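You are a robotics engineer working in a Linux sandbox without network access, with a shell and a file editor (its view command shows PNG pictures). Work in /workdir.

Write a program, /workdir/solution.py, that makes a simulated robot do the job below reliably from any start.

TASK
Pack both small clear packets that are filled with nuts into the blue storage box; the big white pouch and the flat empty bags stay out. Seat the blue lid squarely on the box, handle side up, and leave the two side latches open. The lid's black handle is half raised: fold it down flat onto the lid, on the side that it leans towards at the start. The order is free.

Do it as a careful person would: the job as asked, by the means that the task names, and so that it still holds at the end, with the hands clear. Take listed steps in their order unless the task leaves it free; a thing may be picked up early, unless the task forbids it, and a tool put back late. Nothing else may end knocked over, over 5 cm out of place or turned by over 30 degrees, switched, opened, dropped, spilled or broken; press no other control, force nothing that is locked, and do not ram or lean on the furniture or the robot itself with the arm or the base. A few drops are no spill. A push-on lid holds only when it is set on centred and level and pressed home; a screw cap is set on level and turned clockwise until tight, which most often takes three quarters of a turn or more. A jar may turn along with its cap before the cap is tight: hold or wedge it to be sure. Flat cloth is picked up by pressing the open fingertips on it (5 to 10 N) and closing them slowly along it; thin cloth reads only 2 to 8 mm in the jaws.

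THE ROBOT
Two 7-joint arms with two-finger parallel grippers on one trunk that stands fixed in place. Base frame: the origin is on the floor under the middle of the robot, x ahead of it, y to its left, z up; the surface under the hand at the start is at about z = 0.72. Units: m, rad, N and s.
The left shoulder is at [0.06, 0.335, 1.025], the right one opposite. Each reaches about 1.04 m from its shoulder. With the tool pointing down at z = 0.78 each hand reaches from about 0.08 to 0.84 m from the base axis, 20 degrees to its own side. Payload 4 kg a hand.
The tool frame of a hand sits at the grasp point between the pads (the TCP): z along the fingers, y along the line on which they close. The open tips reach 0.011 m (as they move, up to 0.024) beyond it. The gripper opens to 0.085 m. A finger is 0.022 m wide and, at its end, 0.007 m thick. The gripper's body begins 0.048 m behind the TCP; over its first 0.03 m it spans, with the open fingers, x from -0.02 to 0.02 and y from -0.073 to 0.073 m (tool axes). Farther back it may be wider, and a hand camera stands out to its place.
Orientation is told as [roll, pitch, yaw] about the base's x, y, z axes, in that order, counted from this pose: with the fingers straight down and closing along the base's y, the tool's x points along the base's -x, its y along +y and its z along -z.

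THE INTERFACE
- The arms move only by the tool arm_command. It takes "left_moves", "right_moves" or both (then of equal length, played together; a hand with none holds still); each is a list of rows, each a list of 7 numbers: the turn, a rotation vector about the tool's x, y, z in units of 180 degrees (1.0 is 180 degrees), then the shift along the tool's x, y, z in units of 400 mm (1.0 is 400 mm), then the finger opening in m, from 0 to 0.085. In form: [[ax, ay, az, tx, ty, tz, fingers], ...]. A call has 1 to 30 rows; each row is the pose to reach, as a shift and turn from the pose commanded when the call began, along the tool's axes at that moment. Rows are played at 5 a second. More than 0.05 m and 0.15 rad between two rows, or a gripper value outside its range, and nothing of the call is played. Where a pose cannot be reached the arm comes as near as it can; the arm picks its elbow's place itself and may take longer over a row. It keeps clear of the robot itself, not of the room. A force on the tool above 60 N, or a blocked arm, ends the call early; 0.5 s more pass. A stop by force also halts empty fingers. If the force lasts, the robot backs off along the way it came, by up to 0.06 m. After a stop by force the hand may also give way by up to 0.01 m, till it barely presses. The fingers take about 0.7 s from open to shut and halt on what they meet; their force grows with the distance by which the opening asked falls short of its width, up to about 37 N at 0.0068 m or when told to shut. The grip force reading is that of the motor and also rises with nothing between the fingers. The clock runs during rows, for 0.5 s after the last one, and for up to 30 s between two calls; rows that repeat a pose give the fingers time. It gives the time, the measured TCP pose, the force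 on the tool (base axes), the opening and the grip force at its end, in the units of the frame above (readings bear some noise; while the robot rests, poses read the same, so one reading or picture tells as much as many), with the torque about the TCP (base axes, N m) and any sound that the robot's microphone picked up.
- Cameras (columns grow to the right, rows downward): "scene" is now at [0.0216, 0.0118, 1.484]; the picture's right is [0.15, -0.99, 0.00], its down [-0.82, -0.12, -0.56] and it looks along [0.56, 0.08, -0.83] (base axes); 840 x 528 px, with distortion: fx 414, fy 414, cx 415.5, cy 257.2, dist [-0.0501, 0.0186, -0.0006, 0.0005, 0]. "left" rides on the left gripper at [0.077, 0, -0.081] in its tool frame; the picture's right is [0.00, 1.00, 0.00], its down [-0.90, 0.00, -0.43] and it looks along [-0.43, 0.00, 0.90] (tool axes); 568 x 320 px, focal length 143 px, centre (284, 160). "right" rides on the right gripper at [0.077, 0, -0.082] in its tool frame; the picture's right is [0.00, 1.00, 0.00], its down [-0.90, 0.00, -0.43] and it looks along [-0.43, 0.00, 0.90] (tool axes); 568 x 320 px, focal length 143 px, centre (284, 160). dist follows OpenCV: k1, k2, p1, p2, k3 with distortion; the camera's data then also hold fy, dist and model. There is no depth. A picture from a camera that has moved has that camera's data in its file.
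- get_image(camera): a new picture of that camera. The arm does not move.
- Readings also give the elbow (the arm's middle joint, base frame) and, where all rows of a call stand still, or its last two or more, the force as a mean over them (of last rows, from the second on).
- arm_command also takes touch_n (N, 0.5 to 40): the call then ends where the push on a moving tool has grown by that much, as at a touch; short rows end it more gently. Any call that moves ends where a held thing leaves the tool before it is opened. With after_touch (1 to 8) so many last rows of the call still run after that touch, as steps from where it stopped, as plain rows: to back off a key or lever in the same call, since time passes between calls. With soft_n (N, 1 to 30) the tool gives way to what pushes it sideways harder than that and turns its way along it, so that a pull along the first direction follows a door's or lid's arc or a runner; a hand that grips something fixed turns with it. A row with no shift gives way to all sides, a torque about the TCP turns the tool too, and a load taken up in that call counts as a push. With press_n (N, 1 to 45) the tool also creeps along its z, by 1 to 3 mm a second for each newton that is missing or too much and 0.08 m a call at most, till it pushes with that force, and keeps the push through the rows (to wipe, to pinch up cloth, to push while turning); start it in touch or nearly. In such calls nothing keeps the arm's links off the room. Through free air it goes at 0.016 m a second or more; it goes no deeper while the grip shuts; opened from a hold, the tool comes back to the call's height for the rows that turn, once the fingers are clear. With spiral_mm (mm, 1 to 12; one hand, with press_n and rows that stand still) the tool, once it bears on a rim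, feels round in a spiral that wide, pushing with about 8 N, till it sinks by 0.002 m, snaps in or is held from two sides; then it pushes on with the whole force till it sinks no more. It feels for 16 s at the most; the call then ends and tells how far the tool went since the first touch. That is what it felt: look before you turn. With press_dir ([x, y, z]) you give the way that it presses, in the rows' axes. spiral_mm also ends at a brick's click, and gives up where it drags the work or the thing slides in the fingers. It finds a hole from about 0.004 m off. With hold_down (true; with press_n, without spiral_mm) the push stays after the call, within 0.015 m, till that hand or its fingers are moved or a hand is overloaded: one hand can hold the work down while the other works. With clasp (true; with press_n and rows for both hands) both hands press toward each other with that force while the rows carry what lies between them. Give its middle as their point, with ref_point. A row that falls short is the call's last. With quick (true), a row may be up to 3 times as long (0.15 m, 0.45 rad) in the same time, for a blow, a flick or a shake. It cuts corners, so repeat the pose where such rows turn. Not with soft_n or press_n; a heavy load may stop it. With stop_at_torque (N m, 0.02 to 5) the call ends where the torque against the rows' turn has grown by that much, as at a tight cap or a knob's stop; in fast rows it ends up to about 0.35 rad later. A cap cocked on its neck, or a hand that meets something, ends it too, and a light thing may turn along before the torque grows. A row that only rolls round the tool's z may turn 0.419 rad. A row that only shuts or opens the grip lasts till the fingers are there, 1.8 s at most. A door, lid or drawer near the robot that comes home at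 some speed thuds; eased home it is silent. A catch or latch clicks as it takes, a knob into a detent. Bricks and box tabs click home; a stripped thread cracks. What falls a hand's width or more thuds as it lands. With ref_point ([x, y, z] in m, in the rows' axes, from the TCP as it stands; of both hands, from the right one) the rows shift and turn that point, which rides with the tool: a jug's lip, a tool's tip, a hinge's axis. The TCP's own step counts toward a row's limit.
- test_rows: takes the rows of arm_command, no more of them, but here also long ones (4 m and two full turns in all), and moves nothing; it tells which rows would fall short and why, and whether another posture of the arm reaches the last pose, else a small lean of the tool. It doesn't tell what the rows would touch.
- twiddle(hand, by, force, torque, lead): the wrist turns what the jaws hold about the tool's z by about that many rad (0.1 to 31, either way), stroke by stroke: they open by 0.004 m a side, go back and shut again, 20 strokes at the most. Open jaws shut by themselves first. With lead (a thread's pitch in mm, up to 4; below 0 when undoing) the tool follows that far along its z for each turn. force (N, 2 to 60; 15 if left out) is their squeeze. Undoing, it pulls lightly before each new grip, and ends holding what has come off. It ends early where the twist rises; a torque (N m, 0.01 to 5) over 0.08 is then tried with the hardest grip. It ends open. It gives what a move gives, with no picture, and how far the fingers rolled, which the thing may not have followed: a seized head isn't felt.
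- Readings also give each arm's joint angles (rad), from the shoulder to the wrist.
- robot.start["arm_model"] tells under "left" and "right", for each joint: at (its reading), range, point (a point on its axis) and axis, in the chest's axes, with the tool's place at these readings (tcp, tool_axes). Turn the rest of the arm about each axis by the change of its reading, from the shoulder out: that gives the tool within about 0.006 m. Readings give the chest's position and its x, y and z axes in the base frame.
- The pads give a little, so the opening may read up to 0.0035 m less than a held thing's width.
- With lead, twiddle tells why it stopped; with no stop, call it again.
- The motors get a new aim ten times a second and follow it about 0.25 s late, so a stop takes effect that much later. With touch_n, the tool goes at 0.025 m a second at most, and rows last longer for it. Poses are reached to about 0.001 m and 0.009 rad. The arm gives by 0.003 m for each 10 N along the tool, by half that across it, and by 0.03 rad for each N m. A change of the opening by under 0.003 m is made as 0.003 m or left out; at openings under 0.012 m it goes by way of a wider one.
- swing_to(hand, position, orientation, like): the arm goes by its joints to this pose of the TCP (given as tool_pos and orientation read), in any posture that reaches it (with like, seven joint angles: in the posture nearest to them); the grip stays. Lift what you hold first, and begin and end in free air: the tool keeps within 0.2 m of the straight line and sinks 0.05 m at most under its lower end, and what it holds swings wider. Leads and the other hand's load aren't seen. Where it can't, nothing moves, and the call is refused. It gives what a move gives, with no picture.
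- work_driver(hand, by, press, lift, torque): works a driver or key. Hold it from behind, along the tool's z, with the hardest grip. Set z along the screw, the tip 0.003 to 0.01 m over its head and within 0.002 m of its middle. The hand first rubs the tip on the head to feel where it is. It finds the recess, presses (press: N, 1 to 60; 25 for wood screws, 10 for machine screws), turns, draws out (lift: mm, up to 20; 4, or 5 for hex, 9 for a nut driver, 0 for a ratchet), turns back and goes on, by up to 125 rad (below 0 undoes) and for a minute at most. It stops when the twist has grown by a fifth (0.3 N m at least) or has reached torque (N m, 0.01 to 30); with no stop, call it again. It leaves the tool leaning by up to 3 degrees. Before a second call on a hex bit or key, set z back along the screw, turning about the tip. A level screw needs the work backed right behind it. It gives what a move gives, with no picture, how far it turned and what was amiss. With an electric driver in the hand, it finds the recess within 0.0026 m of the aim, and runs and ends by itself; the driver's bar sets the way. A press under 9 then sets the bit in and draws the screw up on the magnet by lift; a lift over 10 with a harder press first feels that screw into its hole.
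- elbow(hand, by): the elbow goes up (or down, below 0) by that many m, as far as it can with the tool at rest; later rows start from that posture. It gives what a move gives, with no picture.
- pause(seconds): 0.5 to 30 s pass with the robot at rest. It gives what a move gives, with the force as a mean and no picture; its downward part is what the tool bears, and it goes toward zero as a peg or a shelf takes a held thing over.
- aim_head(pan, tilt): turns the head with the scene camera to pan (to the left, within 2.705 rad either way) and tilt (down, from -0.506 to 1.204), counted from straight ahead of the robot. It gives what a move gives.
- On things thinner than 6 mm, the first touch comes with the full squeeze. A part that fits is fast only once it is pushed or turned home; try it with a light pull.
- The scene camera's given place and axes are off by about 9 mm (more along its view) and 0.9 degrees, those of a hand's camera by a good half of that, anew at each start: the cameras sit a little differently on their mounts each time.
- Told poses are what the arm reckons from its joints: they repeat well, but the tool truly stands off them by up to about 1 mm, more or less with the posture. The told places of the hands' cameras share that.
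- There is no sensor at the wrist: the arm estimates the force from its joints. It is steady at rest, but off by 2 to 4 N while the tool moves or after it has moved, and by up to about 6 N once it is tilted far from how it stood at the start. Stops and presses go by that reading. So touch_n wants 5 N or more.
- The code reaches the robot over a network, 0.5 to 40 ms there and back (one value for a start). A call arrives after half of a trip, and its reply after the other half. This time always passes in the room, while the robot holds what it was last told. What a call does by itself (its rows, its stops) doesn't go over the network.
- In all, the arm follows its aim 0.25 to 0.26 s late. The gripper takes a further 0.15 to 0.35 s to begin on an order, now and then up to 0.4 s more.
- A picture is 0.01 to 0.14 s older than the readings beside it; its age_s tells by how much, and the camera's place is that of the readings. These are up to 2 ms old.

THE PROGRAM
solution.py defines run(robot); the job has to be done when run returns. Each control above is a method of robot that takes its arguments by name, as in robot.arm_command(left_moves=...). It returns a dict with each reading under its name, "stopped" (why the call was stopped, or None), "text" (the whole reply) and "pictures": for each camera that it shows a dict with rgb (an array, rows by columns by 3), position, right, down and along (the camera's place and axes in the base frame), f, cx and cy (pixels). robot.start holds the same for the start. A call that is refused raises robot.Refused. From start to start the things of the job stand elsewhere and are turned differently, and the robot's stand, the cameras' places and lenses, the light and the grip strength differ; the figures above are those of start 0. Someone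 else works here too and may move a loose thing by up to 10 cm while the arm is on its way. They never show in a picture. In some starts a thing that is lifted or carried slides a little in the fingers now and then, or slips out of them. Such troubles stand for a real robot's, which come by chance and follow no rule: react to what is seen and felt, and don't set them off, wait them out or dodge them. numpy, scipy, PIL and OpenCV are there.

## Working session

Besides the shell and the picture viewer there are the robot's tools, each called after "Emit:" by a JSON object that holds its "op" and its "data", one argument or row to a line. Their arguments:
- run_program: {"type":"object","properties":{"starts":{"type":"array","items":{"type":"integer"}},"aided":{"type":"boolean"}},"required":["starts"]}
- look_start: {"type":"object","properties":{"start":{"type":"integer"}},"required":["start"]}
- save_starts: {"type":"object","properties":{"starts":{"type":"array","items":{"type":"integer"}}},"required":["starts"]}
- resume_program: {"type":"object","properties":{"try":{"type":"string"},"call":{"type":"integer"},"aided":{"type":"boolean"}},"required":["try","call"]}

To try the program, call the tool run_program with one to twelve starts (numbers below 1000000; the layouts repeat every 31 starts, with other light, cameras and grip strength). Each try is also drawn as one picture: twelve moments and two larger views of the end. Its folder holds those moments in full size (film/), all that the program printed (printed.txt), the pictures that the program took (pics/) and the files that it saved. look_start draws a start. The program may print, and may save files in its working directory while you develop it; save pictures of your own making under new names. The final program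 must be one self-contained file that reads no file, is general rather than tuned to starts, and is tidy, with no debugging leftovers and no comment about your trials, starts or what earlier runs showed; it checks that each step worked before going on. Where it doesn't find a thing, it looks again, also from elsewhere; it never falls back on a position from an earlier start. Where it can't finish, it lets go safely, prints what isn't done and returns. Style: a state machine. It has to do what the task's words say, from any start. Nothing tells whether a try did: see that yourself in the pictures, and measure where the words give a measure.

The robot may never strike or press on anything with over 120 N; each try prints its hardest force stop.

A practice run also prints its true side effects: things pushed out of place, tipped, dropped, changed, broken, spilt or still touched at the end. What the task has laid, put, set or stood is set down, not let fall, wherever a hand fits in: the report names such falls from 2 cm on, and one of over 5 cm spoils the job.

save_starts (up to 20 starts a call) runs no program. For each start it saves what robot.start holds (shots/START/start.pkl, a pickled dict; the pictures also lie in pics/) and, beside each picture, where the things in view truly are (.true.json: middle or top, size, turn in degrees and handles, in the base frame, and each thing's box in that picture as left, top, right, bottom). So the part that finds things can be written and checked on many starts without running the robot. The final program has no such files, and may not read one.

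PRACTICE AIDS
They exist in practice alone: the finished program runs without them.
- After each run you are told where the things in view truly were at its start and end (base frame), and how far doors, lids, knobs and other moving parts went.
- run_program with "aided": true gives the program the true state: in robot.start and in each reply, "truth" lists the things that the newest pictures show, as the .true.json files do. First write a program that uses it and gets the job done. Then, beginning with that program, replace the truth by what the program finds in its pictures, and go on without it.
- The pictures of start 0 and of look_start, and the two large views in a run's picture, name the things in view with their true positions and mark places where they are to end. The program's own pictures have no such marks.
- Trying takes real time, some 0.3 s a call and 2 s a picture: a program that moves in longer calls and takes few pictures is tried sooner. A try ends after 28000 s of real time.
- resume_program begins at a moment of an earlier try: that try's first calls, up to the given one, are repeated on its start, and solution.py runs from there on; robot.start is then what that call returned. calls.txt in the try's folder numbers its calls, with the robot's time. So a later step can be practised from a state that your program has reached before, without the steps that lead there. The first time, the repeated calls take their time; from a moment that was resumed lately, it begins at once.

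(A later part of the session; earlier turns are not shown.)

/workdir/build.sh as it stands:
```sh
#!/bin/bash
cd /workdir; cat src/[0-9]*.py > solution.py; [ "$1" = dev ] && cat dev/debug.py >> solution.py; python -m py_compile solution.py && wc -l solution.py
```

```bash
cd /workdir && cat src/60_scene.py src/70_job.py dev/debug.py
```

```text
# ---------------------------------------------------------------- keeping track

class Scene:
    """What is known of box, lid and handle.  The lid's +y is the side to which the handle leant at first."""

    TABLE = ((0.66, 0.0), (0.44, 0.55))    # middle and half size of the area that is searched
    SHAPES = {"box": BOX, "lid": LID}
    STANDING = {"box": [0.03, 0.03, 0.001, 0.002, 0.002, 0.2], "lid": [0.03, 0.03, 0.002, 0.012, 0.012, 0.2]}
    PERCHED = [0.03, 0.03, 0.03, 0.15, 0.15, 0.2]

    def __init__(self, rig):
        self.rig, self.tracker = rig, Tracker()
        self.known = set()
        self.handle = None

    @property
    def box(self):
        return self.tracker.poses["box"]

    @property
    def lid(self):
        return self.tracker.poses["lid"]

    def picture(self, camera):
        return self.tracker.aim(self.rig.picture(camera))

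    def look_at(self, hand, point, roll=np.pi, distance=0.12):
        """A picture from the hand's camera, with the point near its middle and clear of the fingers."""
        bearing = hand.bearing(point)

        def view(tilt):
            axes = tool_axes(bearing + hand.sign * (roll + hand.ROLL_STOP), tilt * heading(bearing))
            T = pose(point - axes @ [0.03, 0.0, distance], axes)
            return at_height(T, max(T[2, 3], point[2] + 0.75 * distance, 0.89))

        hand.travel(least_tilt(hand, view, 0.02))
        return self.picture(hand.side)

    def overviews(self):
        """Pictures of the table, each from another place."""
        for hand in self.rig.hands:
            hand.park()
        yield self.picture("scene")
        for hand in self.rig.hands:
            for x in (0.5, 0.8):
                yield self.look_at(hand, np.array([x, 0.15 * hand.sign, TABLE_Z]), distance=0.26)
            hand.park()

    def plausible(self, fit):
        """An outline alone could be the box's rim, so the lid also has to show its handle."""
        return fit.support > 0.45 and (fit.name == "box" or handle_angle([fit.picture], fit.place)[1] > 0.15)

    def candidates(self, picture, name, area):
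        """Groups of fits, the likelier places first."""
        shape, old = self.SHAPES[name], self.tracker.poses[name]
        levels = [(TABLE_Z, self.STANDING[name])]
        if name == "lid":
            levels += [(TABLE_Z + height, self.PERCHED) for height in (SEAT_HEIGHT, 0.04, 0.08)]
        if name in self.known:
            spread = self.PERCHED if old[2, 3] > TABLE_Z + 0.01 else self.STANDING[name]
            still = self.tracker.fit(picture, name, shape, reach=0.02)
            nudge = self.tracker.fit(picture, name, shape, old, spread, reach=0.02)
            yield [nudge if nudge.support > still.support + 0.08 else still]
        for z, spread in levels:
            guesses = [guess @ flat_pose(0, 0, 0, np.pi * (abs(wrap(yaw_of(guess) - yaw_of(old))) > np.pi / 2))
                       for guess in search_blue(picture, shape, z, *area)]
            yield [self.tracker.fit(picture, name, shape, guess, spread, reach=0.02) for guess in guesses]

    def locate(self, picture, name, area=None):
        """Finds box or lid in a picture, by default near its last place; returns whether it was found."""
        best = None
        for fits in self.candidates(picture, name, area or (self.tracker.poses[name][:2, 3], (0.14, 0.14))):
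            for fit in sorted(fits, key=lambda fit: -fit.support):
                if fit.support > (best.support + 0.08 if best else 0) and self.plausible(fit):
                    best = fit
            if best and best.support > 0.7:
                break
        if best is None:
            return False
        if name == "lid" and name not in self.known and handle_angle([picture], best.place)[0] > np.pi / 2:
            best = self.tracker.fit(picture, name, LID, best.place @ flat_pose(0, 0, 0, np.pi), self.STANDING[name])
        self.tracker.accept(best)
        self.known.add(name)
        if name == "lid":
            self.handle = handle_angle([picture], self.lid)[0]
        return True

    def update(self, picture, name):
        """Finds a thing again; returns how far its rim has moved."""
        before = self.tracker.poses[name]
        if not self.locate(picture, name):
            raise Trouble(f"the {name} is not where it was")
        distance, angle = gap(before, self.tracker.poses[name])
        return distance + 0.12 * angle

    def inspect(self, hand, name):
        """Measures box or lid from two sides, which also shows how the hand's camera sits."""
        pictures = []
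        for roll in (2.0, 3.9):
            top = apply(self.tracker.poses[name], [0, 0, self.SHAPES[name].sizes[0][3]])
            pictures.append(self.look_at(hand, top, roll))
            self.update(pictures[-1], name)
        if name == "lid":
            self.handle = handle_angle([self.tracker.aim(picture) for picture in pictures], self.lid)[0]

    def measure_held_lid(self, hand, held, cameras):
        """The lid's pose in the tool's frame, measured afresh."""
        self.tracker.expect("lid", hand.tool @ held, [0.008, 0.008, 0.008, 0.1, 0.1, 0.05])
        for camera in cameras:
            fit = self.tracker.fit(self.picture(camera), "lid", LID, reach=0.02 if camera == hand.side else 0.0)
            if fit.support > 0.3:
                self.tracker.accept(fit)
            elif camera == hand.side:
                raise Trouble("the lid is not in the hand as it should be")
        return inverse(hand.tool) @ self.lid

    def lid_over_box(self):
        return np.linalg.norm(self.lid[:2, 3] - self.box[:2, 3]) < 0.1 and self.lid[2, 3] > TABLE_Z + 0.08

    def lid_seated(self):
        """Whether the lid's foot is below the box's rim all round, which it is only when it sits square."""
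        foot = apply(inverse(self.box) @ self.lid, LID.rings[-1])
        return np.abs(foot.mean(0)[:2]).max() < 0.01 and np.abs(foot[:, 2] - SEAT_HEIGHT).max() < 0.004


# ---------------------------------------------------------------- the job

class State(Enum):
    SURVEY = auto()
    PICK_PACKET = auto()
    PACK_PACKET = auto()
    PICK_LID = auto()
    REST_LID = auto()
    SEAT_LID = auto()
    CHECK_LID = auto()
    FOLD_HANDLE = auto()
    RECOVER = auto()
    GIVE_UP = auto()
    DONE = auto()


Load = namedtuple("Load", "name hand held origin")    # origin: the tool's pose when it took the thing


class Job:
    """The state machine: each state is a method that returns the next state."""

    PACKETS = 2
    PACKET_Z = TABLE_Z + 0.02
    CARRY_Z = TABLE_Z + 0.16       # of the lid's foot
    FLAT = np.radians(7)
    MAX_TROUBLES = 4
    MAX_STEPS = 90

    def __init__(self, robot):
        self.rig = Rig(robot)
        self.scene = Scene(self.rig)
        self.load = self.packet = self.lid_target = self.rest_spot = None
        self.packed = self.troubles = self.folds = 0
        self.box_measured = self.lid_rested = self.seated = False

    def run(self):
        state = State.SURVEY
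        self.rig.call("aim_head", pan=0.0, tilt=0.85)
        for step in itertools.count():
            try:
                state = getattr(self, state.name.lower())()
            except Trouble as trouble:
                print(f"{state.name}: {trouble}")
                self.troubles += 1
                state = State.RECOVER
            if state is State.DONE:
                return
            if self.troubles > self.MAX_TROUBLES or step > self.MAX_STEPS:
                state = State.GIVE_UP

    @property
    def box_hand(self):
        """The hand that is nearer to the box."""
        return min(self.rig.hands, key=lambda hand: np.linalg.norm(self.scene.box[:3, 3] - hand.shoulder))

    def measure_box(self):
        if not self.box_measured:
            self.use(self.box_hand)
            self.scene.inspect(self.box_hand, "box")
            self.box_measured = True

    def use(self, hand):
        """Takes the other hand out of the way."""
        for other in self.rig.hands:
            if other is not hand:
                other.park()

    def loose_packets(self, picture, area, least_score):
        found = find_packets(picture, self.PACKET_Z, *area)
        return [packet.place for packet in found if packet.score > least_score
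                and outline_distance(*apply(inverse(self.scene.box), packet.place[:3, 3])[:2], *BOX_FOOT) > 0]

    def survey(self):
        """Finds the things, from other places if need be, and picks the next piece of work."""
        scene, missing, packets = self.scene, {"box", "lid"}, []
        for picture in scene.overviews():
            if picture.camera == "scene":
                self.rest_spot = bare_spot(picture)
            if "lid" in missing and scene.locate(picture, "lid", scene.TABLE):
                missing -= {"lid", "box"} if scene.lid_over_box() else {"lid"}
            before = scene.box
            if "box" in missing and scene.locate(picture, "box", scene.TABLE):
                missing.remove("box")
                self.box_measured &= gap(before, scene.box)[0] < 0.003
            packets = packets or self.loose_packets(picture, scene.TABLE, 0.55)
            if not missing and (packets or self.packed >= self.PACKETS):
                break
        if missing:
            raise Trouble(f"the {' and the '.join(sorted(missing))} cannot be found")
        if scene.lid_over_box():
            return State.CHECK_LID
        if packets:
            self.packet = packets[0]
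            return State.PICK_PACKET
        if self.packed < self.PACKETS:
            raise Trouble("a packet cannot be found")
        return State.PICK_LID

    # -- the packets

    @property
    def packet_floor(self):
        """The height on which the next packet will lie."""
        return TABLE_Z + BOX_FLOOR + 0.012 * min(self.packed, 1)

    def packet_grip(self, hand):
        """Grips the packet as near its middle as still lets the hand set it down in the box."""
        packet, box = at_height(self.packet, TABLE_Z + PACKET_HALF[2] - 0.003), self.scene.box
        for offset in (0.008, 0.018, 0.028):
            grip = plan_packet_grip(hand, packet, box, offset)
            held = inverse(grip) @ packet
            if plan_release(hand, box, held, self.packet_floor)[0] < 0.015:
                break
        return grip, held

    def holds_packet(self, hand):
        """A soft packet pushes back only a little; in doubt the fingers close further."""
        if hand.reading("grasp_force") < 0.4:
            hand.grip(0.014)
        return hand.reading("grasp_force") >= 0.4

    def pick_packet(self):
        self.measure_box()
        hand = self.box_hand
        self.use(hand)
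        hand.opening = WIDE
        for _ in range(4):
            hand.travel(shifted(self.packet_grip(hand)[0], 0.09 * UP))
            before = self.packet
            seen = self.loose_packets(self.scene.picture(hand.side), (before[:2, 3], (0.13, 0.13)), 0.4)
            if not seen:
                raise Trouble("the packet is not where it was")
            self.packet = min(seen, key=lambda place: gap(place, before)[0])
            if gap(self.packet, before)[0] < 0.02:
                break
        grip, held = self.packet_grip(hand)
        hand.travel(shifted(grip, 0.09 * UP))
        hand.go(shifted(grip, 0.035 * UP))
        growth = (tip_reach(PACKET_GRIP) - tip_reach(WIDE)) * grip[:3, 2]
        hand.feel(shifted(grip, growth - 0.003 * UP))
        height = hand.tool[2, 3] - growth[2] - grip[2, 3]
        if height > 0.025:
            raise Trouble("the hand met something above the packet")
        hand.go(shifted(grip, (max(height, 0) + 0.002) * UP))
        hand.grip(PACKET_GRIP)
        self.load = Load("packet", hand, held, hand.tool)
        hand.go(shifted(hand.tool, 0.03 * UP), stride=0.01)
        hand.go(at_height(hand.tool, hand.TRAVEL_Z))
        if not self.holds_packet(hand):
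            raise Trouble("the packet did not come along")
        return State.PACK_PACKET

    def pack_packet(self):
        hand, held, scene = self.load.hand, self.load.held, self.scene
        for _ in range(3):
            hand.travel(at_height(plan_release(hand, scene.box, held, self.packet_floor)[1], hand.TRAVEL_Z))
            if scene.update(scene.picture(hand.side), "box") < 0.015:
                break
        if not self.holds_packet(hand):
            raise Trouble("the packet was lost on the way")
        fall, release = plan_release(hand, scene.box, held, self.packet_floor)
        if fall > 0.046:
            raise Trouble("the hand cannot reach down into the box")
        hand.go(at_height(release, hand.TRAVEL_Z), at_height(release, hand.TRAVEL_Z - 0.05))
        stopped = hand.feel(release)
        if stopped and fall + hand.tool[2, 3] - release[2, 3] > max(fall + 0.005, 0.03):
            raise Trouble(f"the way into the box was not free: {stopped}")
        hand.grip(PACKET_RELEASE)
        self.load = None
        hand.go(shifted(hand.tool, 0.03 * UP), stride=0.01)
        hand.go(at_height(hand.tool, hand.TRAVEL_Z))
        picture = scene.picture(hand.side)
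        scene.update(picture, "box")
        if packet_area_in_box(picture, scene.box)[0] < 0.02:
            raise Trouble("no packet is to be seen in the box")
        self.packed += 1
        return State.SURVEY

    # -- the lid

    def lid_plan(self, hands):
        """Straight onto the box where one grip suits both ends, else by way of a rest on the table."""
        lid, angle, box = self.scene.lid, self.scene.handle, self.scene.box
        direct = [] if self.scene.lid_over_box() else plan_lid_grips(hands, lid, angle, box, seats_on(box))[:1]
        if direct and (self.lid_rested or direct[0].cost < 0.6):
            return direct[0]
        detours = []
        for seat in seats_on(box):
            rest = flat_pose(*self.rest_spot, TABLE_Z, yaw_of(seat))
            first = plan_lid_grips(hands, lid, angle, box, [rest])
            second = plan_lid_grips(self.rig.hands, rest, angle, box, [seat])
            if first and second:
                detours.append(first[0]._replace(cost=first[0].cost + second[0].cost))
        if not detours + direct:
            raise Trouble("the lid's handle is out of reach")
        return min(detours or direct, key=lambda plan: plan.cost)

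    def holds_lid(self, hand):
        return 0.005 < hand.reading("grip_width") < 0.016

    def pick_lid(self):
        scene = self.scene
        self.measure_box()
        hand = self.lid_plan(self.rig.hands).hand
        self.use(hand)
        hand.opening = WIDE
        scene.inspect(hand, "lid")
        hand.opening = HANDLE_OPENING
        for _ in range(3):
            plan, angle = self.lid_plan([hand]), scene.handle
            hand.travel(nudged(scene.lid @ inverse(plan.held), [0, 0, -0.06, 0, 0, 0]))
            if scene.update(scene.picture(hand.side), "lid") < 0.008:
                scene.handle = angle
                break
        grip = scene.lid @ inverse(plan.held)
        hand.go(nudged(grip, [0, 0, -0.035, 0, 0, 0]))
        if hand.feel(grip) and gap(hand.tool, grip)[0] > 0.005:
            raise Trouble("the hand met something on its way to the handle")
        hand.grip(0.0)
        if not self.holds_lid(hand):
            raise Trouble("the handle is not between the fingers")
        self.load, self.lid_target = Load("lid", hand, inverse(hand.tool) @ scene.lid, hand.tool), plan.target
        self.seated = False
        clear = shifted(hand.tool, 0.03 * UP + way_out(scene.lid, scene.box))
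        hand.go(shifted(hand.tool, 0.03 * UP), clear, stride=0.01)
        hand.go(shifted(clear, max(self.CARRY_Z - scene.lid[2, 3] - 0.03, 0) * UP), stride=0.02)
        self.measure_load([hand.side])
        return State.SEAT_LID if plan.target[2, 3] > TABLE_Z + 0.05 else State.REST_LID

    def measure_load(self, cameras):
        if not self.holds_lid(self.load.hand):
            raise Trouble("the lid slipped out of the fingers")
        self.load = self.load._replace(held=self.scene.measure_held_lid(self.load.hand, self.load.held, cameras))

    def holding_at(self, place, height=0.0):
        """The tool's pose that holds the lid so high above a place."""
        return shifted(place, height * UP) @ inverse(self.load.held)

    def carry_lid(self, place):
        hand = self.load.hand
        hand.go(self.holding_at(at_height(place, self.CARRY_Z)), stride=0.024, level=True)
        self.measure_load([hand.side])

    def release_lid(self):
        hand = self.load.hand
        self.scene.tracker.expect("lid", hand.tool @ self.load.held, [0.005, 0.005, 0.005, 0.03, 0.03, 0.03])
        hand.grip(HANDLE_OPENING)
        self.load = None
        hand.go(nudged(hand.tool, [0, 0, -0.05, 0, 0, 0]), stride=0.015)

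    def rest_lid(self):
        """Sets the lid on the table, turned like the box, where the other grip can take it."""
        hand = self.load.hand
        self.carry_lid(self.lid_target)
        hand.go(self.holding_at(self.lid_target, 0.06), stride=0.02)
        hand.feel(self.holding_at(self.lid_target, -0.001))
        if (hand.tool @ self.load.held)[2, 3] > TABLE_Z + 0.015:
            raise Trouble("something is in the way where the lid should rest")
        self.release_lid()
        self.lid_rested = True
        return State.SURVEY

    def seat_lid(self):
        hand, seat, hover = self.load.hand, self.lid_target, 0.018
        self.lid_rested = False
        self.carry_lid(seat)
        for _ in range(4):
            hand.go(self.holding_at(seat, hover), stride=0.01)
            self.measure_load([hand.side, "scene"])
            seat = min(seats_on(self.scene.box), key=lambda place: gap(place, seat)[1])
            distance, angle = gap(self.scene.lid, shifted(seat, hover * UP))
            if distance < 0.0015 and angle < 0.012:
                break
        hand.feel(self.holding_at(seat, hover), self.holding_at(seat, -0.002), stride=0.003)
        self.measure_load([hand.side])
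        if not self.scene.lid_seated():
            self.box_measured = False
            raise Trouble("the lid did not go down over the rim")
        self.release_lid()
        return State.CHECK_LID

    def check_lid(self):
        hand = self.box_hand
        self.use(hand)
        hand.opening = WIDE
        self.scene.inspect(hand, "lid")
        self.seated = self.scene.lid_seated()
        if not self.seated:
            return State.PICK_LID
        if self.scene.handle > self.FLAT:
            return State.FOLD_HANDLE
        hand.park()
        return State.DONE

    def fold_handle(self):
        """Shut fingertips press the bar down along its arc; each new try presses a little deeper."""
        hand, lid = self.box_hand, self.scene.lid
        bars = apply(lid, handle_point(np.linspace(self.scene.handle, 0, 8))) + BAR_RADIUS * UP
        bearing = hand.bearing(bars[-1])
        farthest = max(bars, key=lambda bar: np.linalg.norm(bar[:2] - hand.shoulder[:2]))
        axes = least_tilt(hand, lambda tilt: fingertips_on(farthest + 0.01 * UP, bearing, tilt))[:3, :3]
        arc = [fingertips_on(bar, bearing, np.arccos(-axes[2, 2])) for bar in bars]
        hand.grip(0.0)
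        hand.travel(shifted(arc[0], 0.02 * UP))
        self.folds += 1
        hand.feel(*arc, shifted(arc[-1], -0.003 * self.folds * UP), force=min(15.0 * self.folds, 40.0))
        hand.go(shifted(hand.tool, 0.04 * UP), stride=0.015)
        return State.CHECK_LID

    # -- trouble

    def let_go(self):
        """Sets what is still held back where it was taken, and opens the hands."""
        load = self.load
        if load:
            hand = load.hand
            if load.name == "lid" and self.holds_lid(hand):
                hand.go(at_height(hand.tool, max(hand.tool[2, 3], hand.TRAVEL_Z)), stride=0.02)
                hand.go(at_height(load.origin, hand.TRAVEL_Z), stride=0.024, level=True)
                hand.feel(load.origin)
                self.release_lid()
            elif load.name == "packet":
                hand.go(at_height(hand.tool, hand.TRAVEL_Z))
                if self.holds_packet(hand):
                    hand.travel(shifted(load.origin, 0.04 * UP))
                    hand.feel(load.origin)
                    hand.grip(WIDE)
            self.load = None

    def recover(self):
        self.let_go()
        return State.SURVEY

    def give_up(self):
        try:
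            self.let_go()
            for hand in self.rig.hands:
                hand.park()
        except Trouble as trouble:
            print(f"GIVE_UP: {trouble}")
        undone = [f"{self.PACKETS - self.packed} packet(s) not packed"] * (self.packed < self.PACKETS)
        undone += ["lid not seated"] * (not self.seated) + ["handle not folded"]
        print("Not done:", ", ".join(undone))
        return State.DONE


def run(robot):
    Job(robot).run()


# ======================= development wrapper =======================
import pickle, time
np.set_printoptions(precision=4, suppress=True, linewidth=170)
TRUTH = {}
def _truth(reply):
    t = reply.get('truth')
    if t:
        for x in (t['things'] if isinstance(t, dict) else t):
            TRUTH[x['name']] = x
        TRUTH['_all'] = t['things'] if isinstance(t, dict) else t
def _true_pose(name):
    t = TRUTH.get('storage box' if name == 'box' else 'storage box lid')
    if not t: return None
    return flat_pose(*t['centre'][:2], TABLE_Z if name == 'box' else t['centre'][2] - 0.01, np.radians(t['yaw']))
def _desc(T): return '(%.3f %.3f %.4f y%.1f t%.1f)' % (*T[:3, 3], np.degrees(yaw_of(T)), np.degrees(tilt_of(T)))
_N = [0]
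_call = Rig.call
def call(self, name, **kw):
    r = _call(self, name, **kw); _N[0] += 1; _truth(r)
    if name == 'arm_command':
        side = 'left' if 'left_moves' in kw else 'right'
        if r['stopped'] or 'touch_n' in kw or r[side + '_grasp_force'] > 0.2:
            print('   #%d %s %s F=%s w=%.4f g=%.1f stop=%s' % (_N[0], side, _desc(self.hands[side == 'right'].tool), np.round(r[side + '_contact_force'], 1), r[side + '_grip_width'], r[side + '_grasp_force'], str(r['stopped'])[:110]))
        for k in r:
            if 'sound' in k and r[k]: print('   #%d sound' % _N[0], r[k])
    return r
Rig.call = call
_accept = Tracker.accept
def accept(self, fit):
    _accept(self, fit); G = _true_pose(fit.name); T = fit.place
    print('   #%d %s %s sup %.2f %s' % (_N[0], fit.picture.camera, fit.name, fit.support, _desc(T)), '' if G is None else 'err %.1f %.1f %.1f y%.1f' % (*(1000 * (T[:3, 3] - G[:3, 3])), np.degrees(wrap(yaw_of(T) - yaw_of(G), np.pi))))
Tracker.accept = accept
def _log(name, fmt):
    f = globals()[name]
    def g(*a, **k):
        r = f(*a, **k); print('   #%d %s' % (_N[0], name), fmt(r)); return r
    globals()[name] = g
_log('packet_area_in_box', lambda r: np.round(r, 2))
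_log('find_packets', lambda r: [(_desc(p.place), round(float(p.score), 2)) for p in r if p.score > 0.3])
def _state(s):
    f = getattr(Job, s.name.lower())
    def g(self):
        h = TRUTH.get('storage box handle', {}).get('now')
        print('#%d t=%.0f %s' % (_N[0], self.rig.last['t'], s.name), 'handle %s/%s' % (None if self.scene.handle is None else round(np.degrees(self.scene.handle)), h), [(t['centre']) for t in TRUTH.get('_all', []) if t['name'] == 'nut packet'])
        return f(self)
    setattr(Job, s.name.lower(), g)
for s in State:
    if s is not State.DONE: _state(s)
_lp = Job.lid_plan
def lid_plan(self, hands):
    p = _lp(self, hands); print('   plan', p.hand.side, 'cost %.2f' % p.cost, 'grip', _desc(self.scene.lid @ inverse(p.held)), 'to', _desc(p.target)); return p
Job.lid_plan = lid_plan
_pk = Job.pack_packet
def pack_packet(self):
    f, T = plan_release(self.load.hand, self.scene.box, self.load.held, self.packet_floor); print('   release fall %.3f' % f, _desc(T), 'held', self.load.held[:3, 3]); return _pk(self)
Job.pack_packet = pack_packet
_run = run
def run(robot):
    import io, contextlib, traceback
    buf = io.StringIO(); t0 = time.process_time()
    with contextlib.redirect_stdout(buf):
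        try: _truth(robot.start); _run(robot)
        except Exception: traceback.print_exc(file=buf)
    text = buf.getvalue(); open('log.txt', 'w').write(text)
    print('\n'.join(l for l in text.splitlines() if l[:1] not in '# ')[-1200:]); print('calls', _N[0], 'cpu %.0f' % (time.process_time() - t0))
```

```bash
cd /workdir && sed -i 's/MAX_TROUBLES = 4/MAX_TROUBLES = 6/' src/70_job.py && ./build.sh dev && ls runs | tail -5 && cat runs/009*/log.txt | cut -c1-200 | head -120
```

```text
1276 solution.py
007_start29
007_start4
007_start5
008_start24
009_start24
#1 t=1 SURVEY handle None/54.8 [[0.601, 0.139, 0.75], [0.315, 0.118, 0.73]]
   #4 scene lid sup 1.00 (0.708 -0.217 0.7203 y-97.2 t0.8) err 7.6 -6.8 -0.7 y-0.2
   #4 scene box sup 0.93 (0.762 0.133 0.7199 y90.3 t0.0) err 10.8 -6.5 -0.1 y0.3
   #4 find_packets [('(0.322 0.110 0.7400 y0.0 t0.0)', 0.98), ('(0.620 0.134 0.7400 y0.0 t0.0)', 0.85), ('(0.776 0.478 0.7400 y150.0 t0.0)', 0.37)]
#4 t=10 PICK_PACKET handle 59/54.8 [[0.601, 0.139, 0.75], [0.315, 0.118, 0.73]]
   #6 left box sup 0.94 (0.750 0.140 0.7201 y89.9 t0.0) err -0.8 0.8 0.1 y-0.1
   #8 left box sup 0.93 (0.750 0.138 0.7201 y89.9 t0.0) err -0.8 -0.5 0.1 y-0.1
   #10 find_packets [('(0.320 0.118 0.7400 y0.0 t0.0)', 0.93)]
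   #13 left (0.329 0.117 0.7314 y-0.3 t0.6) F=[ 0.6 -1.1  2.2] w=0.0860 g=1.3 stop=None
   #15 left (0.328 0.118 0.7454 y0.1 t0.2) F=[-0.7  0.6  4.7] w=0.0288 g=1.0 stop=None
   #17 left (0.328 0.119 0.8854 y0.6 t0.3) F=[-1.4  1.2 -0.6] w=0.0312 g=0.0 stop=stopped in row 4 (left hand): the held thing left the tool; the commanded pose is now the measured one
PICK_PACKET: the left hand did not arrive: stopped in row 4 (left hand): the held thing left the tool; the commanded pose is now the measured one
#17 t=34 RECOVER handle 59/54.8 [[0.601, 0.139, 0.75], [0.33, 0.12, 0.729]]
#19 t=36 SURVEY handle 59/54.8 [[0.601, 0.139, 0.75], [0.33, 0.12, 0.729]]
   #21 scene lid sup 1.00 (0.700 -0.211 0.7205 y-97.2 t0.9) err -0.1 -0.6 -0.5 y-0.2
   #21 scene box sup 0.92 (0.750 0.138 0.7200 y89.9 t0.0) err -0.8 -0.5 0.0 y-0.1
   #21 find_packets [('(0.324 0.118 0.7400 y15.0 t0.0)', 0.97), ('(0.608 0.140 0.7400 y0.0 t0.0)', 0.86), ('(0.766 0.486 0.7400 y150.0 t0.0)', 0.36)]
#21 t=39 PICK_PACKET handle 58/54.8 [[0.601, 0.139, 0.75], [0.33, 0.12, 0.729]]
   #23 find_packets [('(0.334 0.120 0.7400 y15.0 t0.0)', 0.86)]
   #26 left (0.342 0.122 0.7309 y14.8 t0.1) F=[-2.6  2.9  3.6] w=0.0855 g=1.1 stop=None
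   #28 left (0.342 0.122 0.7437 y15.3 t0.1) F=[-1.2  2.2 -0.2] w=0.0305 g=1.6 stop=None
   #29 left (0.342 0.121 0.7731 y15.3 t0.2) F=[-1.3  1.9 -2.8] w=0.0305 g=0.5 stop=None
   #30 left (0.342 0.122 0.9503 y15.3 t0.2) F=[-0.4 -0.4 -1.3] w=0.0305 g=0.5 stop=None
   release fall 0.000 (0.750 0.150 0.7510 y-90.9 t0.0) held [-0.008  0.     0.016]
#30 t=55 PACK_PACKET handle 58/54.8 [[0.601, 0.139, 0.75], [0.33, 0.119, 0.937]]
   #31 left (0.725 0.156 0.9485 y-91.0 t0.3) F=[-0.7  1.1 -1.1] w=0.0305 g=1.5 stop=None
   #32 left box sup 0.91 (0.750 0.138 0.7200 y89.9 t0.0) err -0.8 -0.6 0.0 y-0.1
   #33 left (0.740 0.154 0.8998 y-90.8 t0.3) F=[ 0.2  1.3 -2.8] w=0.0305 g=0.8 stop=None
   #34 left (0.750 0.150 0.7507 y-90.8 t0.1) F=[ 0.6  0.1 -0.5] w=0.0305 g=0.7 stop=None
   #38 left box sup 0.86 (0.750 0.138 0.7201 y89.9 t0.0) err -0.8 -0.6 0.1 y-0.1
   #38 packet_area_in_box [0.13 0.56]
#38 t=72 SURVEY handle 58/54.8 [[0.601, 0.139, 0.75], [0.751, 0.163, 0.734]]
   #40 scene lid sup 1.00 (0.699 -0.211 0.7209 y-97.2 t0.9) err -0.8 -0.9 -0.1 y-0.2
   #40 scene box sup 0.93 (0.750 0.138 0.7200 y89.9 t0.0) err -0.8 -0.6 0.0 y-0.1
   #40 find_packets [('(0.608 0.140 0.7400 y0.0 t0.0)', 0.86), ('(0.766 0.486 0.7400 y150.0 t0.0)', 0.36)]
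#40 t=76 PICK_PACKET handle 58/54.8 [[0.601, 0.139, 0.75], [0.751, 0.163, 0.734]]
   #42 find_packets [('(0.600 0.138 0.7400 y0.0 t0.0)', 0.66), ('(0.546 0.138 0.7400 y0.0 t0.0)', 0.38), ('(0.738 0.162 0.7400 y75.0 t0.0)', 0.34), ('(0.606 0.014 0.7400 y7.5 t0.0)', 0.3)]
   #45 left (0.602 0.138 0.7392 y0.2 t35.1) F=[-0.5  4.3 -0.7] w=0.0853 g=0.1 stop=stopped in row 10 (left hand): the force on the tool changed by as much as was asked; the commanded pose now l
   #47 left (0.593 0.139 0.7499 y0.2 t34.7) F=[0.4 2.3 0.7] w=0.0300 g=1.8 stop=None
   #48 left (0.594 0.138 0.7803 y0.3 t34.7) F=[-1.8  4.8  1.4] w=0.0300 g=0.8 stop=None
   #49 left (0.594 0.137 0.9496 y0.2 t34.7) F=[ 0.4  3.9 -0.6] w=0.0300 g=0.6 stop=None
   release fall 0.004 (0.770 0.138 0.7699 y-0.9 t20.0) held [-0.0062  0.      0.0178]
#49 t=95 PACK_PACKET handle 58/54.8 [[0.605, 0.137, 0.938], [0.751, 0.163, 0.734]]
   #50 left (0.770 0.139 0.9506 y-0.8 t19.9) F=[-0.5  5.1 -1.2] w=0.0300 g=0.7 stop=None
   #51 left box sup 0.62 (0.750 0.139 0.7205 y89.9 t0.0) err -0.5 -0.4 0.5 y-0.1
   #52 left (0.770 0.138 0.9002 y-0.8 t20.2) F=[-0.9  3.2 -1.3] w=0.0300 g=0.8 stop=None
   #53 left (0.770 0.140 0.7700 y-1.0 t20.1) F=[-1.9  4.3 -2.7] w=0.0300 g=0.9 stop=None
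   #57 left box sup 0.77 (0.750 0.139 0.7205 y89.9 t0.0) err -0.6 -0.4 0.5 y-0.1
   #57 packet_area_in_box [0.15 1.19]
#57 t=109 SURVEY handle 58/54.8 [[0.778, 0.136, 0.746], [0.75, 0.162, 0.734]]
   #59 scene lid sup 1.00 (0.699 -0.211 0.7213 y-97.2 t0.8) err -0.7 -0.9 0.3 y-0.2
   #59 scene box sup 0.92 (0.750 0.139 0.7205 y89.9 t0.1) err -0.6 -0.4 0.5 y-0.1
   #59 find_packets [('(0.780 0.158 0.7400 y75.0 t0.0)', 0.4), ('(0.768 0.488 0.7400 y150.0 t0.0)', 0.37)]
#59 t=113 PICK_LID handle 58/54.8 [[0.778, 0.136, 0.746], [0.75, 0.162, 0.734]]
   plan left cost 0.58 grip (0.717 -0.211 0.7737 y-105.1 t29.4) to (0.751 0.139 0.8335 y-90.1 t0.1)
   #61 left lid sup 0.99 (0.699 -0.210 0.7222 y-97.4 t0.6) err -1.0 -0.3 1.2 y-0.4
   #63 left lid sup 0.94 (0.699 -0.210 0.7225 y-97.4 t0.5) err -1.1 -0.0 1.5 y-0.4
   plan left cost 0.58 grip (0.719 -0.210 0.7734 y-105.4 t29.7) to (0.751 0.139 0.8333 y-90.0 t0.1)
   #65 left lid sup 0.77 (0.699 -0.210 0.7229 y-97.4 t0.4) err -0.9 -0.2 1.9 y-0.4
   #67 left (0.718 -0.210 0.7721 y-105.6 t29.6) F=[-2.7  2.2 -2.1] w=0.0352 g=0.0 stop=None
   #68 left (0.718 -0.210 0.7724 y-105.7 t29.5) F=[-1.5  2.4 -1.6] w=0.0092 g=33.9 stop=None
   #69 left (0.718 -0.210 0.8022 y-105.6 t29.5) F=[-1.4  4.7 -3.3] w=0.0092 g=33.7 stop=None
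   #70 left (0.717 -0.209 0.9288 y-105.6 t29.4) F=[-0.1  3.2 -2.2] w=0.0092 g=33.6 stop=None
   #71 left lid sup 0.58 (0.698 -0.210 0.8771 y-97.0 t0.4) err -0.3 -0.2 0.1 y0.0
#71 t=138 SEAT_LID handle 54/55.1 [[0.778, 0.136, 0.746], [0.75, 0.162, 0.734]]
   #72 left (0.770 0.141 0.9303 y-98.8 t29.7) F=[-1.8  5.3 -3.3] w=0.0092 g=33.8 stop=None
   #73 left lid sup 0.59 (0.751 0.139 0.8787 y-90.1 t0.4) err -0.2 -0.5 0.7 y-0.1
   #74 left (0.770 0.142 0.9027 y-98.8 t29.6) F=[-2.1  3.  -2.3] w=0.0092 g=33.8 stop=None
   #75 left lid sup 0.55 (0.751 0.139 0.8510 y-90.0 t0.3) err -0.0 -0.1 0.0 y-0.0
   #76 scene lid sup 0.49 (0.751 0.139 0.8511 y-90.0 t0.3) err -0.1 0.1 0.1 y-0.0
   #77 left (0.770 0.140 0.8849 y-98.8 t29.5) F=[ 0.   2.1 -1. ] w=0.0092 g=33.9 stop=None
   #78 left lid sup 0.54 (0.751 0.138 0.8330 y-90.0 t0.3) err -0.2 -0.1 0.0 y-0.0
#80 t=147 CHECK_LID handle 54/54.9 [[0.778, 0.136, 0.746], [0.75, 0.162, 0.734]]
   #82 left lid sup 0.78 (0.750 0.138 0.8343 y-89.9 t0.3) err -0.9 0.4 1.3 y0.1
   #84 left lid sup 0.78 (0.750 0.138 0.8341 y-89.9 t0.4) err -1.1 0.2 1.1 y0.1
#84 t=153 FOLD_HANDLE handle 54/54.9 [[0.778, 0.136, 0.746], [0.75, 0.162, 0.734]]
   #85 left (0.711 0.135 0.9680 y13.2 t5.2) F=[ 0.3  0.4 -1.4] w=0.0000 g=27.5 stop=None
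   #86 left (0.769 0.138 0.9294 y-15.3 t10.1) F=[-0.9  1.2 -2.8] w=0.0000 g=27.2 stop=None
   #87 left (0.786 0.139 0.8781 y-15.2 t9.7) F=[-2.9  3.4  0.8] w=0.0000 g=27.3 stop=None
   #88 left (0.785 0.138 0.9168 y-15.3 t9.7) F=[-0.2  2.  -1.2] w=0.0000 g=27.7 stop=None
#88 t=161 CHECK_LID handle 54/-0.0 [[0.778, 0.136, 0.746], [0.75, 0.162, 0.734]]
   #90 left lid sup 0.79 (0.750 0.138 0.8342 y-89.9 t0.4) err -1.0 0.0 1.2 y0.1
   #92 left lid sup 0.75 (0.750 0.138 0.8341 y-89.9 t0.3) err -1.0 -0.0 1.1 y0.1
```

Emit:
{"op": "run_program", "data": {
  "starts": [5,3,10,29],
  "aided": true
}}

```text
start 5: the program ran to its end; ended at 39 s after 15 calls; force stops 0; side effects: none; picture: runs/010_start5/film.png
truly, at the start (base frame, m): nut packet middle [0.651, 0.189, 0.75], turned -90.0 degrees; storage box middle [0.971, 0.128, 0.78], turned 177.0 degrees; nut packet middle [0.425, 0.001, 0.73], turned 106.0 degrees; storage box lid middle [0.98, -0.153, 0.73], turned -9.0 degrees; storage box handle middle [0.983, -0.138, 0.759], turned to 54.8 degrees (shut 0.0, open 180.0); small zip bag middle [0.58, -0.208, 0.722]
truly, at the end (base frame, m): nut packet middle [0.651, 0.189, 0.75], turned -90.0 degrees; storage box middle [0.971, 0.128, 0.78], turned 177.0 degrees; nut packet middle [0.425, 0.001, 0.73], turned 106.0 degrees; storage box lid middle [0.98, -0.153, 0.73], turned -9.0 degrees; storage box handle middle [0.983, -0.138, 0.759], turned to 54.8 degrees (shut 0.0, open 180.0); small zip bag middle [0.572, 0.384, 0.722]; flour scoop middle [0.6, -0.58, 0.736], turned -86.0 degrees; small zip bag middle [0.582, -0.318, 0.722]; kitchen scale tare button middle [0.674, -0.465, 0.739], slid to -0.0 (shut 0.0, open 0.002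)
truly, parts that move: storage box handle turns from 0 (shut) to 180 (open) degrees: 54.8 at the start, 54.8 to 54.8 on the way, 54.8 at the end; kitchen scale tare button slides from 0 (shut) to 2 (open) mm: -0 at the start, -0 to -0 on the way, -0 at the end; right box latch turns from 0 (shut) to 80 (open) degrees: 80 at the start, 80 to 80 on the way, 80 at the end; left box latch turns from 0 (shut) to 80 (open) degrees: 80 at the start, 80 to 80 on the way, 80 at the end
PICK_PACKET: the hand cannot reach into the box
PICK_PACKET: the hand cannot reach into the box
PICK_PACKET: the hand cannot reach into the box
PICK_PACKET: the hand cannot reach into the box
PICK_PACKET: the hand cannot reach into the box
PICK_PACKET: the hand cannot reach into the box
PICK_PACKET: the hand cannot reach into the box
Not done: 2 packet(s) not packed, lid not seated, handle not folded
calls 15 cpu 18

start 3: the program ran to its end; ended at 198 s after 83 calls; force stops 0; side effects: clear tub was pushed out of place; picture: runs/010_start3/film.png
truly, at the start (base frame, m): nut packet middle [0.651, 0.139, 0.75], turned -90.0 degrees; storage box middle [0.889, 0.094, 0.78], turned -90.0 degrees; nut packet middle [0.325, 0.156, 0.73], turned -109.0 degrees; storage box lid middle [0.88, -0.201, 0.73], turned 9.0 degrees; storage box handle middle [0.878, -0.186, 0.759], turned to 54.8 degrees (shut 0.0, open 180.0); small zip bag middle [0.58, -0.258, 0.722]; small zip bag middle [0.585, -0.148, 0.722]; small zip bag middle [0.582, -0.368, 0.722]; torn zip bag middle [0.675, -0.258, 0.722]
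truly, at the end (base frame, m): nut packet middle [0.588, 0.167, 0.734]; storage box middle [0.889, 0.094, 0.78], turned -90.0 degrees; nut packet middle [0.57, 0.15, 0.747]; storage box lid middle [0.88, -0.201, 0.73], turned 9.0 degrees; storage box handle middle [0.878, -0.186, 0.759], turned to 54.8 degrees (shut 0.0, open 180.0); small zip bag middle [0.582, -0.368, 0.722]; small zip bag middle [0.572, 0.334, 0.722]; flour scoop middle [0.6, -0.63, 0.736], turned -86.0 degrees; small zip bag middle [0.58, -0.258, 0.722]; kitchen scale tare button middle [0.674, -0.515, 0.739], slid to -0.0 (shut 0.0, open 0.002)
truly, parts that move: storage box handle turns from 0 (shut) to 180 (open) degrees: 54.8 at the start, 54.8 to 54.8 on the way, 54.8 at the end; kitchen scale tare button slides from 0 (shut) to 2 (open) mm: -0 at the start, -0 to -0 on the way, -0 at the end; left box latch turns from 0 (shut) to 80 (open) degrees: 80 at the start, 80 to 80 on the way, 80 at the end; right box latch turns from 0 (shut) to 80 (open) degrees: 80 at the start, 80 to 80 on the way, 80 at the end
PACK_PACKET: the packet was lost on the way
PICK_PACKET: the hand met something above the packet
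PICK_PACKET: the packet did not come along
PICK_PACKET: the hand met something above the packet
PICK_PACKET: the hand met something above the packet
PICK_PACKET: the packet did not come along
PICK_PACKET: the hand met something above the packet
Not done: 2 packet(s) not packed, lid not seated, handle not folded
calls 83 cpu 28

start 10: the program ran to its end; ended at 198 s after 100 calls; force stops 0; side effects: none; picture: runs/010_start10/film.png
truly, at the start (base frame, m): nut packet middle [0.651, 0.139, 0.75], turned -90.0 degrees; storage box middle [0.801, 0.139, 0.78], turned -90.0 degrees; nut packet middle [0.371, 0.158, 0.73], turned -39.0 degrees; storage box lid middle [0.98, -0.139, 0.73], turned -164.0 degrees; storage box handle middle [0.984, -0.154, 0.759], turned to 54.8 degrees (shut 0.0, open 180.0)
truly, at the end (base frame, m): storage box middle [0.801, 0.139, 0.78], turned -90.0 degrees; storage box lid middle [0.803, 0.139, 0.843], turned 90.0 degrees; storage box handle middle [0.775, 0.139, 0.849], turned to -0.0 degrees (shut 0.0, open 180.0); small zip bag middle [0.582, -0.368, 0.722]; small zip bag middle [0.572, 0.334, 0.722]; flour scoop middle [0.6, -0.63, 0.736], turned -86.0 degrees; small zip bag middle [0.58, -0.258, 0.722]; kitchen scale tare button middle [0.674, -0.515, 0.739], slid to -0.0 (shut 0.0, open 0.002)
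truly, parts that move: storage box handle turns from 0 (shut) to 180 (open) degrees: 54.8 at the start, -0 to 63.6 on the way, -0 at the end; kitchen scale tare button slides from 0 (shut) to 2 (open) mm: -0 at the start, -0 to -0 on the way, -0 at the end; left box latch turns from 0 (shut) to 80 (open) degrees: 80 at the start, 80 to 80 on the way, 80 at the end; right box latch turns from 0 (shut) to 80 (open) degrees: 80 at the start, 80 to 80 on the way, 80 at the end

calls 100 cpu 13

start 29: the program ran to its end; ended at 186 s after 100 calls; force stops 0; side effects: none; picture: runs/010_start29/film.png
truly, at the start (base frame, m): nut packet middle [0.601, 0.139, 0.75], turned -90.0 degrees; storage box middle [0.751, 0.139, 0.78], turned -90.0 degrees; nut packet middle [0.341, 0.245, 0.73], turned 36.0 degrees; storage box lid middle [0.755, -0.11, 0.73], turned 0.0 degrees; storage box handle middle [0.755, -0.094, 0.759], turned to 54.8 degrees (shut 0.0, open 180.0); small zip bag middle [0.535, -0.148, 0.722]; small zip bag middle [0.53, -0.258, 0.722]; torn zip bag middle [0.625, -0.258, 0.722]; small zip bag middle [0.532, -0.368, 0.722]
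truly, at the end (base frame, m): storage box middle [0.751, 0.139, 0.78], turned -90.0 degrees; storage box lid middle [0.751, 0.138, 0.843], turned 90.0 degrees; storage box handle middle [0.724, 0.138, 0.849], turned to -0.0 degrees (shut 0.0, open 180.0); small zip bag middle [0.532, -0.368, 0.722]; small zip bag middle [0.522, 0.334, 0.722]; flour scoop middle [0.55, -0.63, 0.736], turned -86.0 degrees; kitchen scale tare button middle [0.624, -0.515, 0.739], slid to -0.0 (shut 0.0, open 0.002); small zip bag middle [0.53, -0.258, 0.722]; bowl middle [0.644, 0.353, 0.756], turned -90.0 degrees; spoon middle [0.646, 0.32, 0.769], turned 94.0 degrees
truly, parts that move: storage box handle turns from 0 (shut) to 180 (open) degrees: 54.8 at the start, -0 to 57.2 on the way, -0 at the end; kitchen scale tare button slides from 0 (shut) to 2 (open) mm: -0 at the start, -0 to -0 on the way, -0 at the end; left box latch turns from 0 (shut) to 80 (open) degrees: 80 at the start, 80 to 80 on the way, 80 at the end; right box latch turns from 0 (shut) to 80 (open) degrees: 80 at the start, 80 to 80 on the way, 80 at the end

calls 100 cpu 13
```

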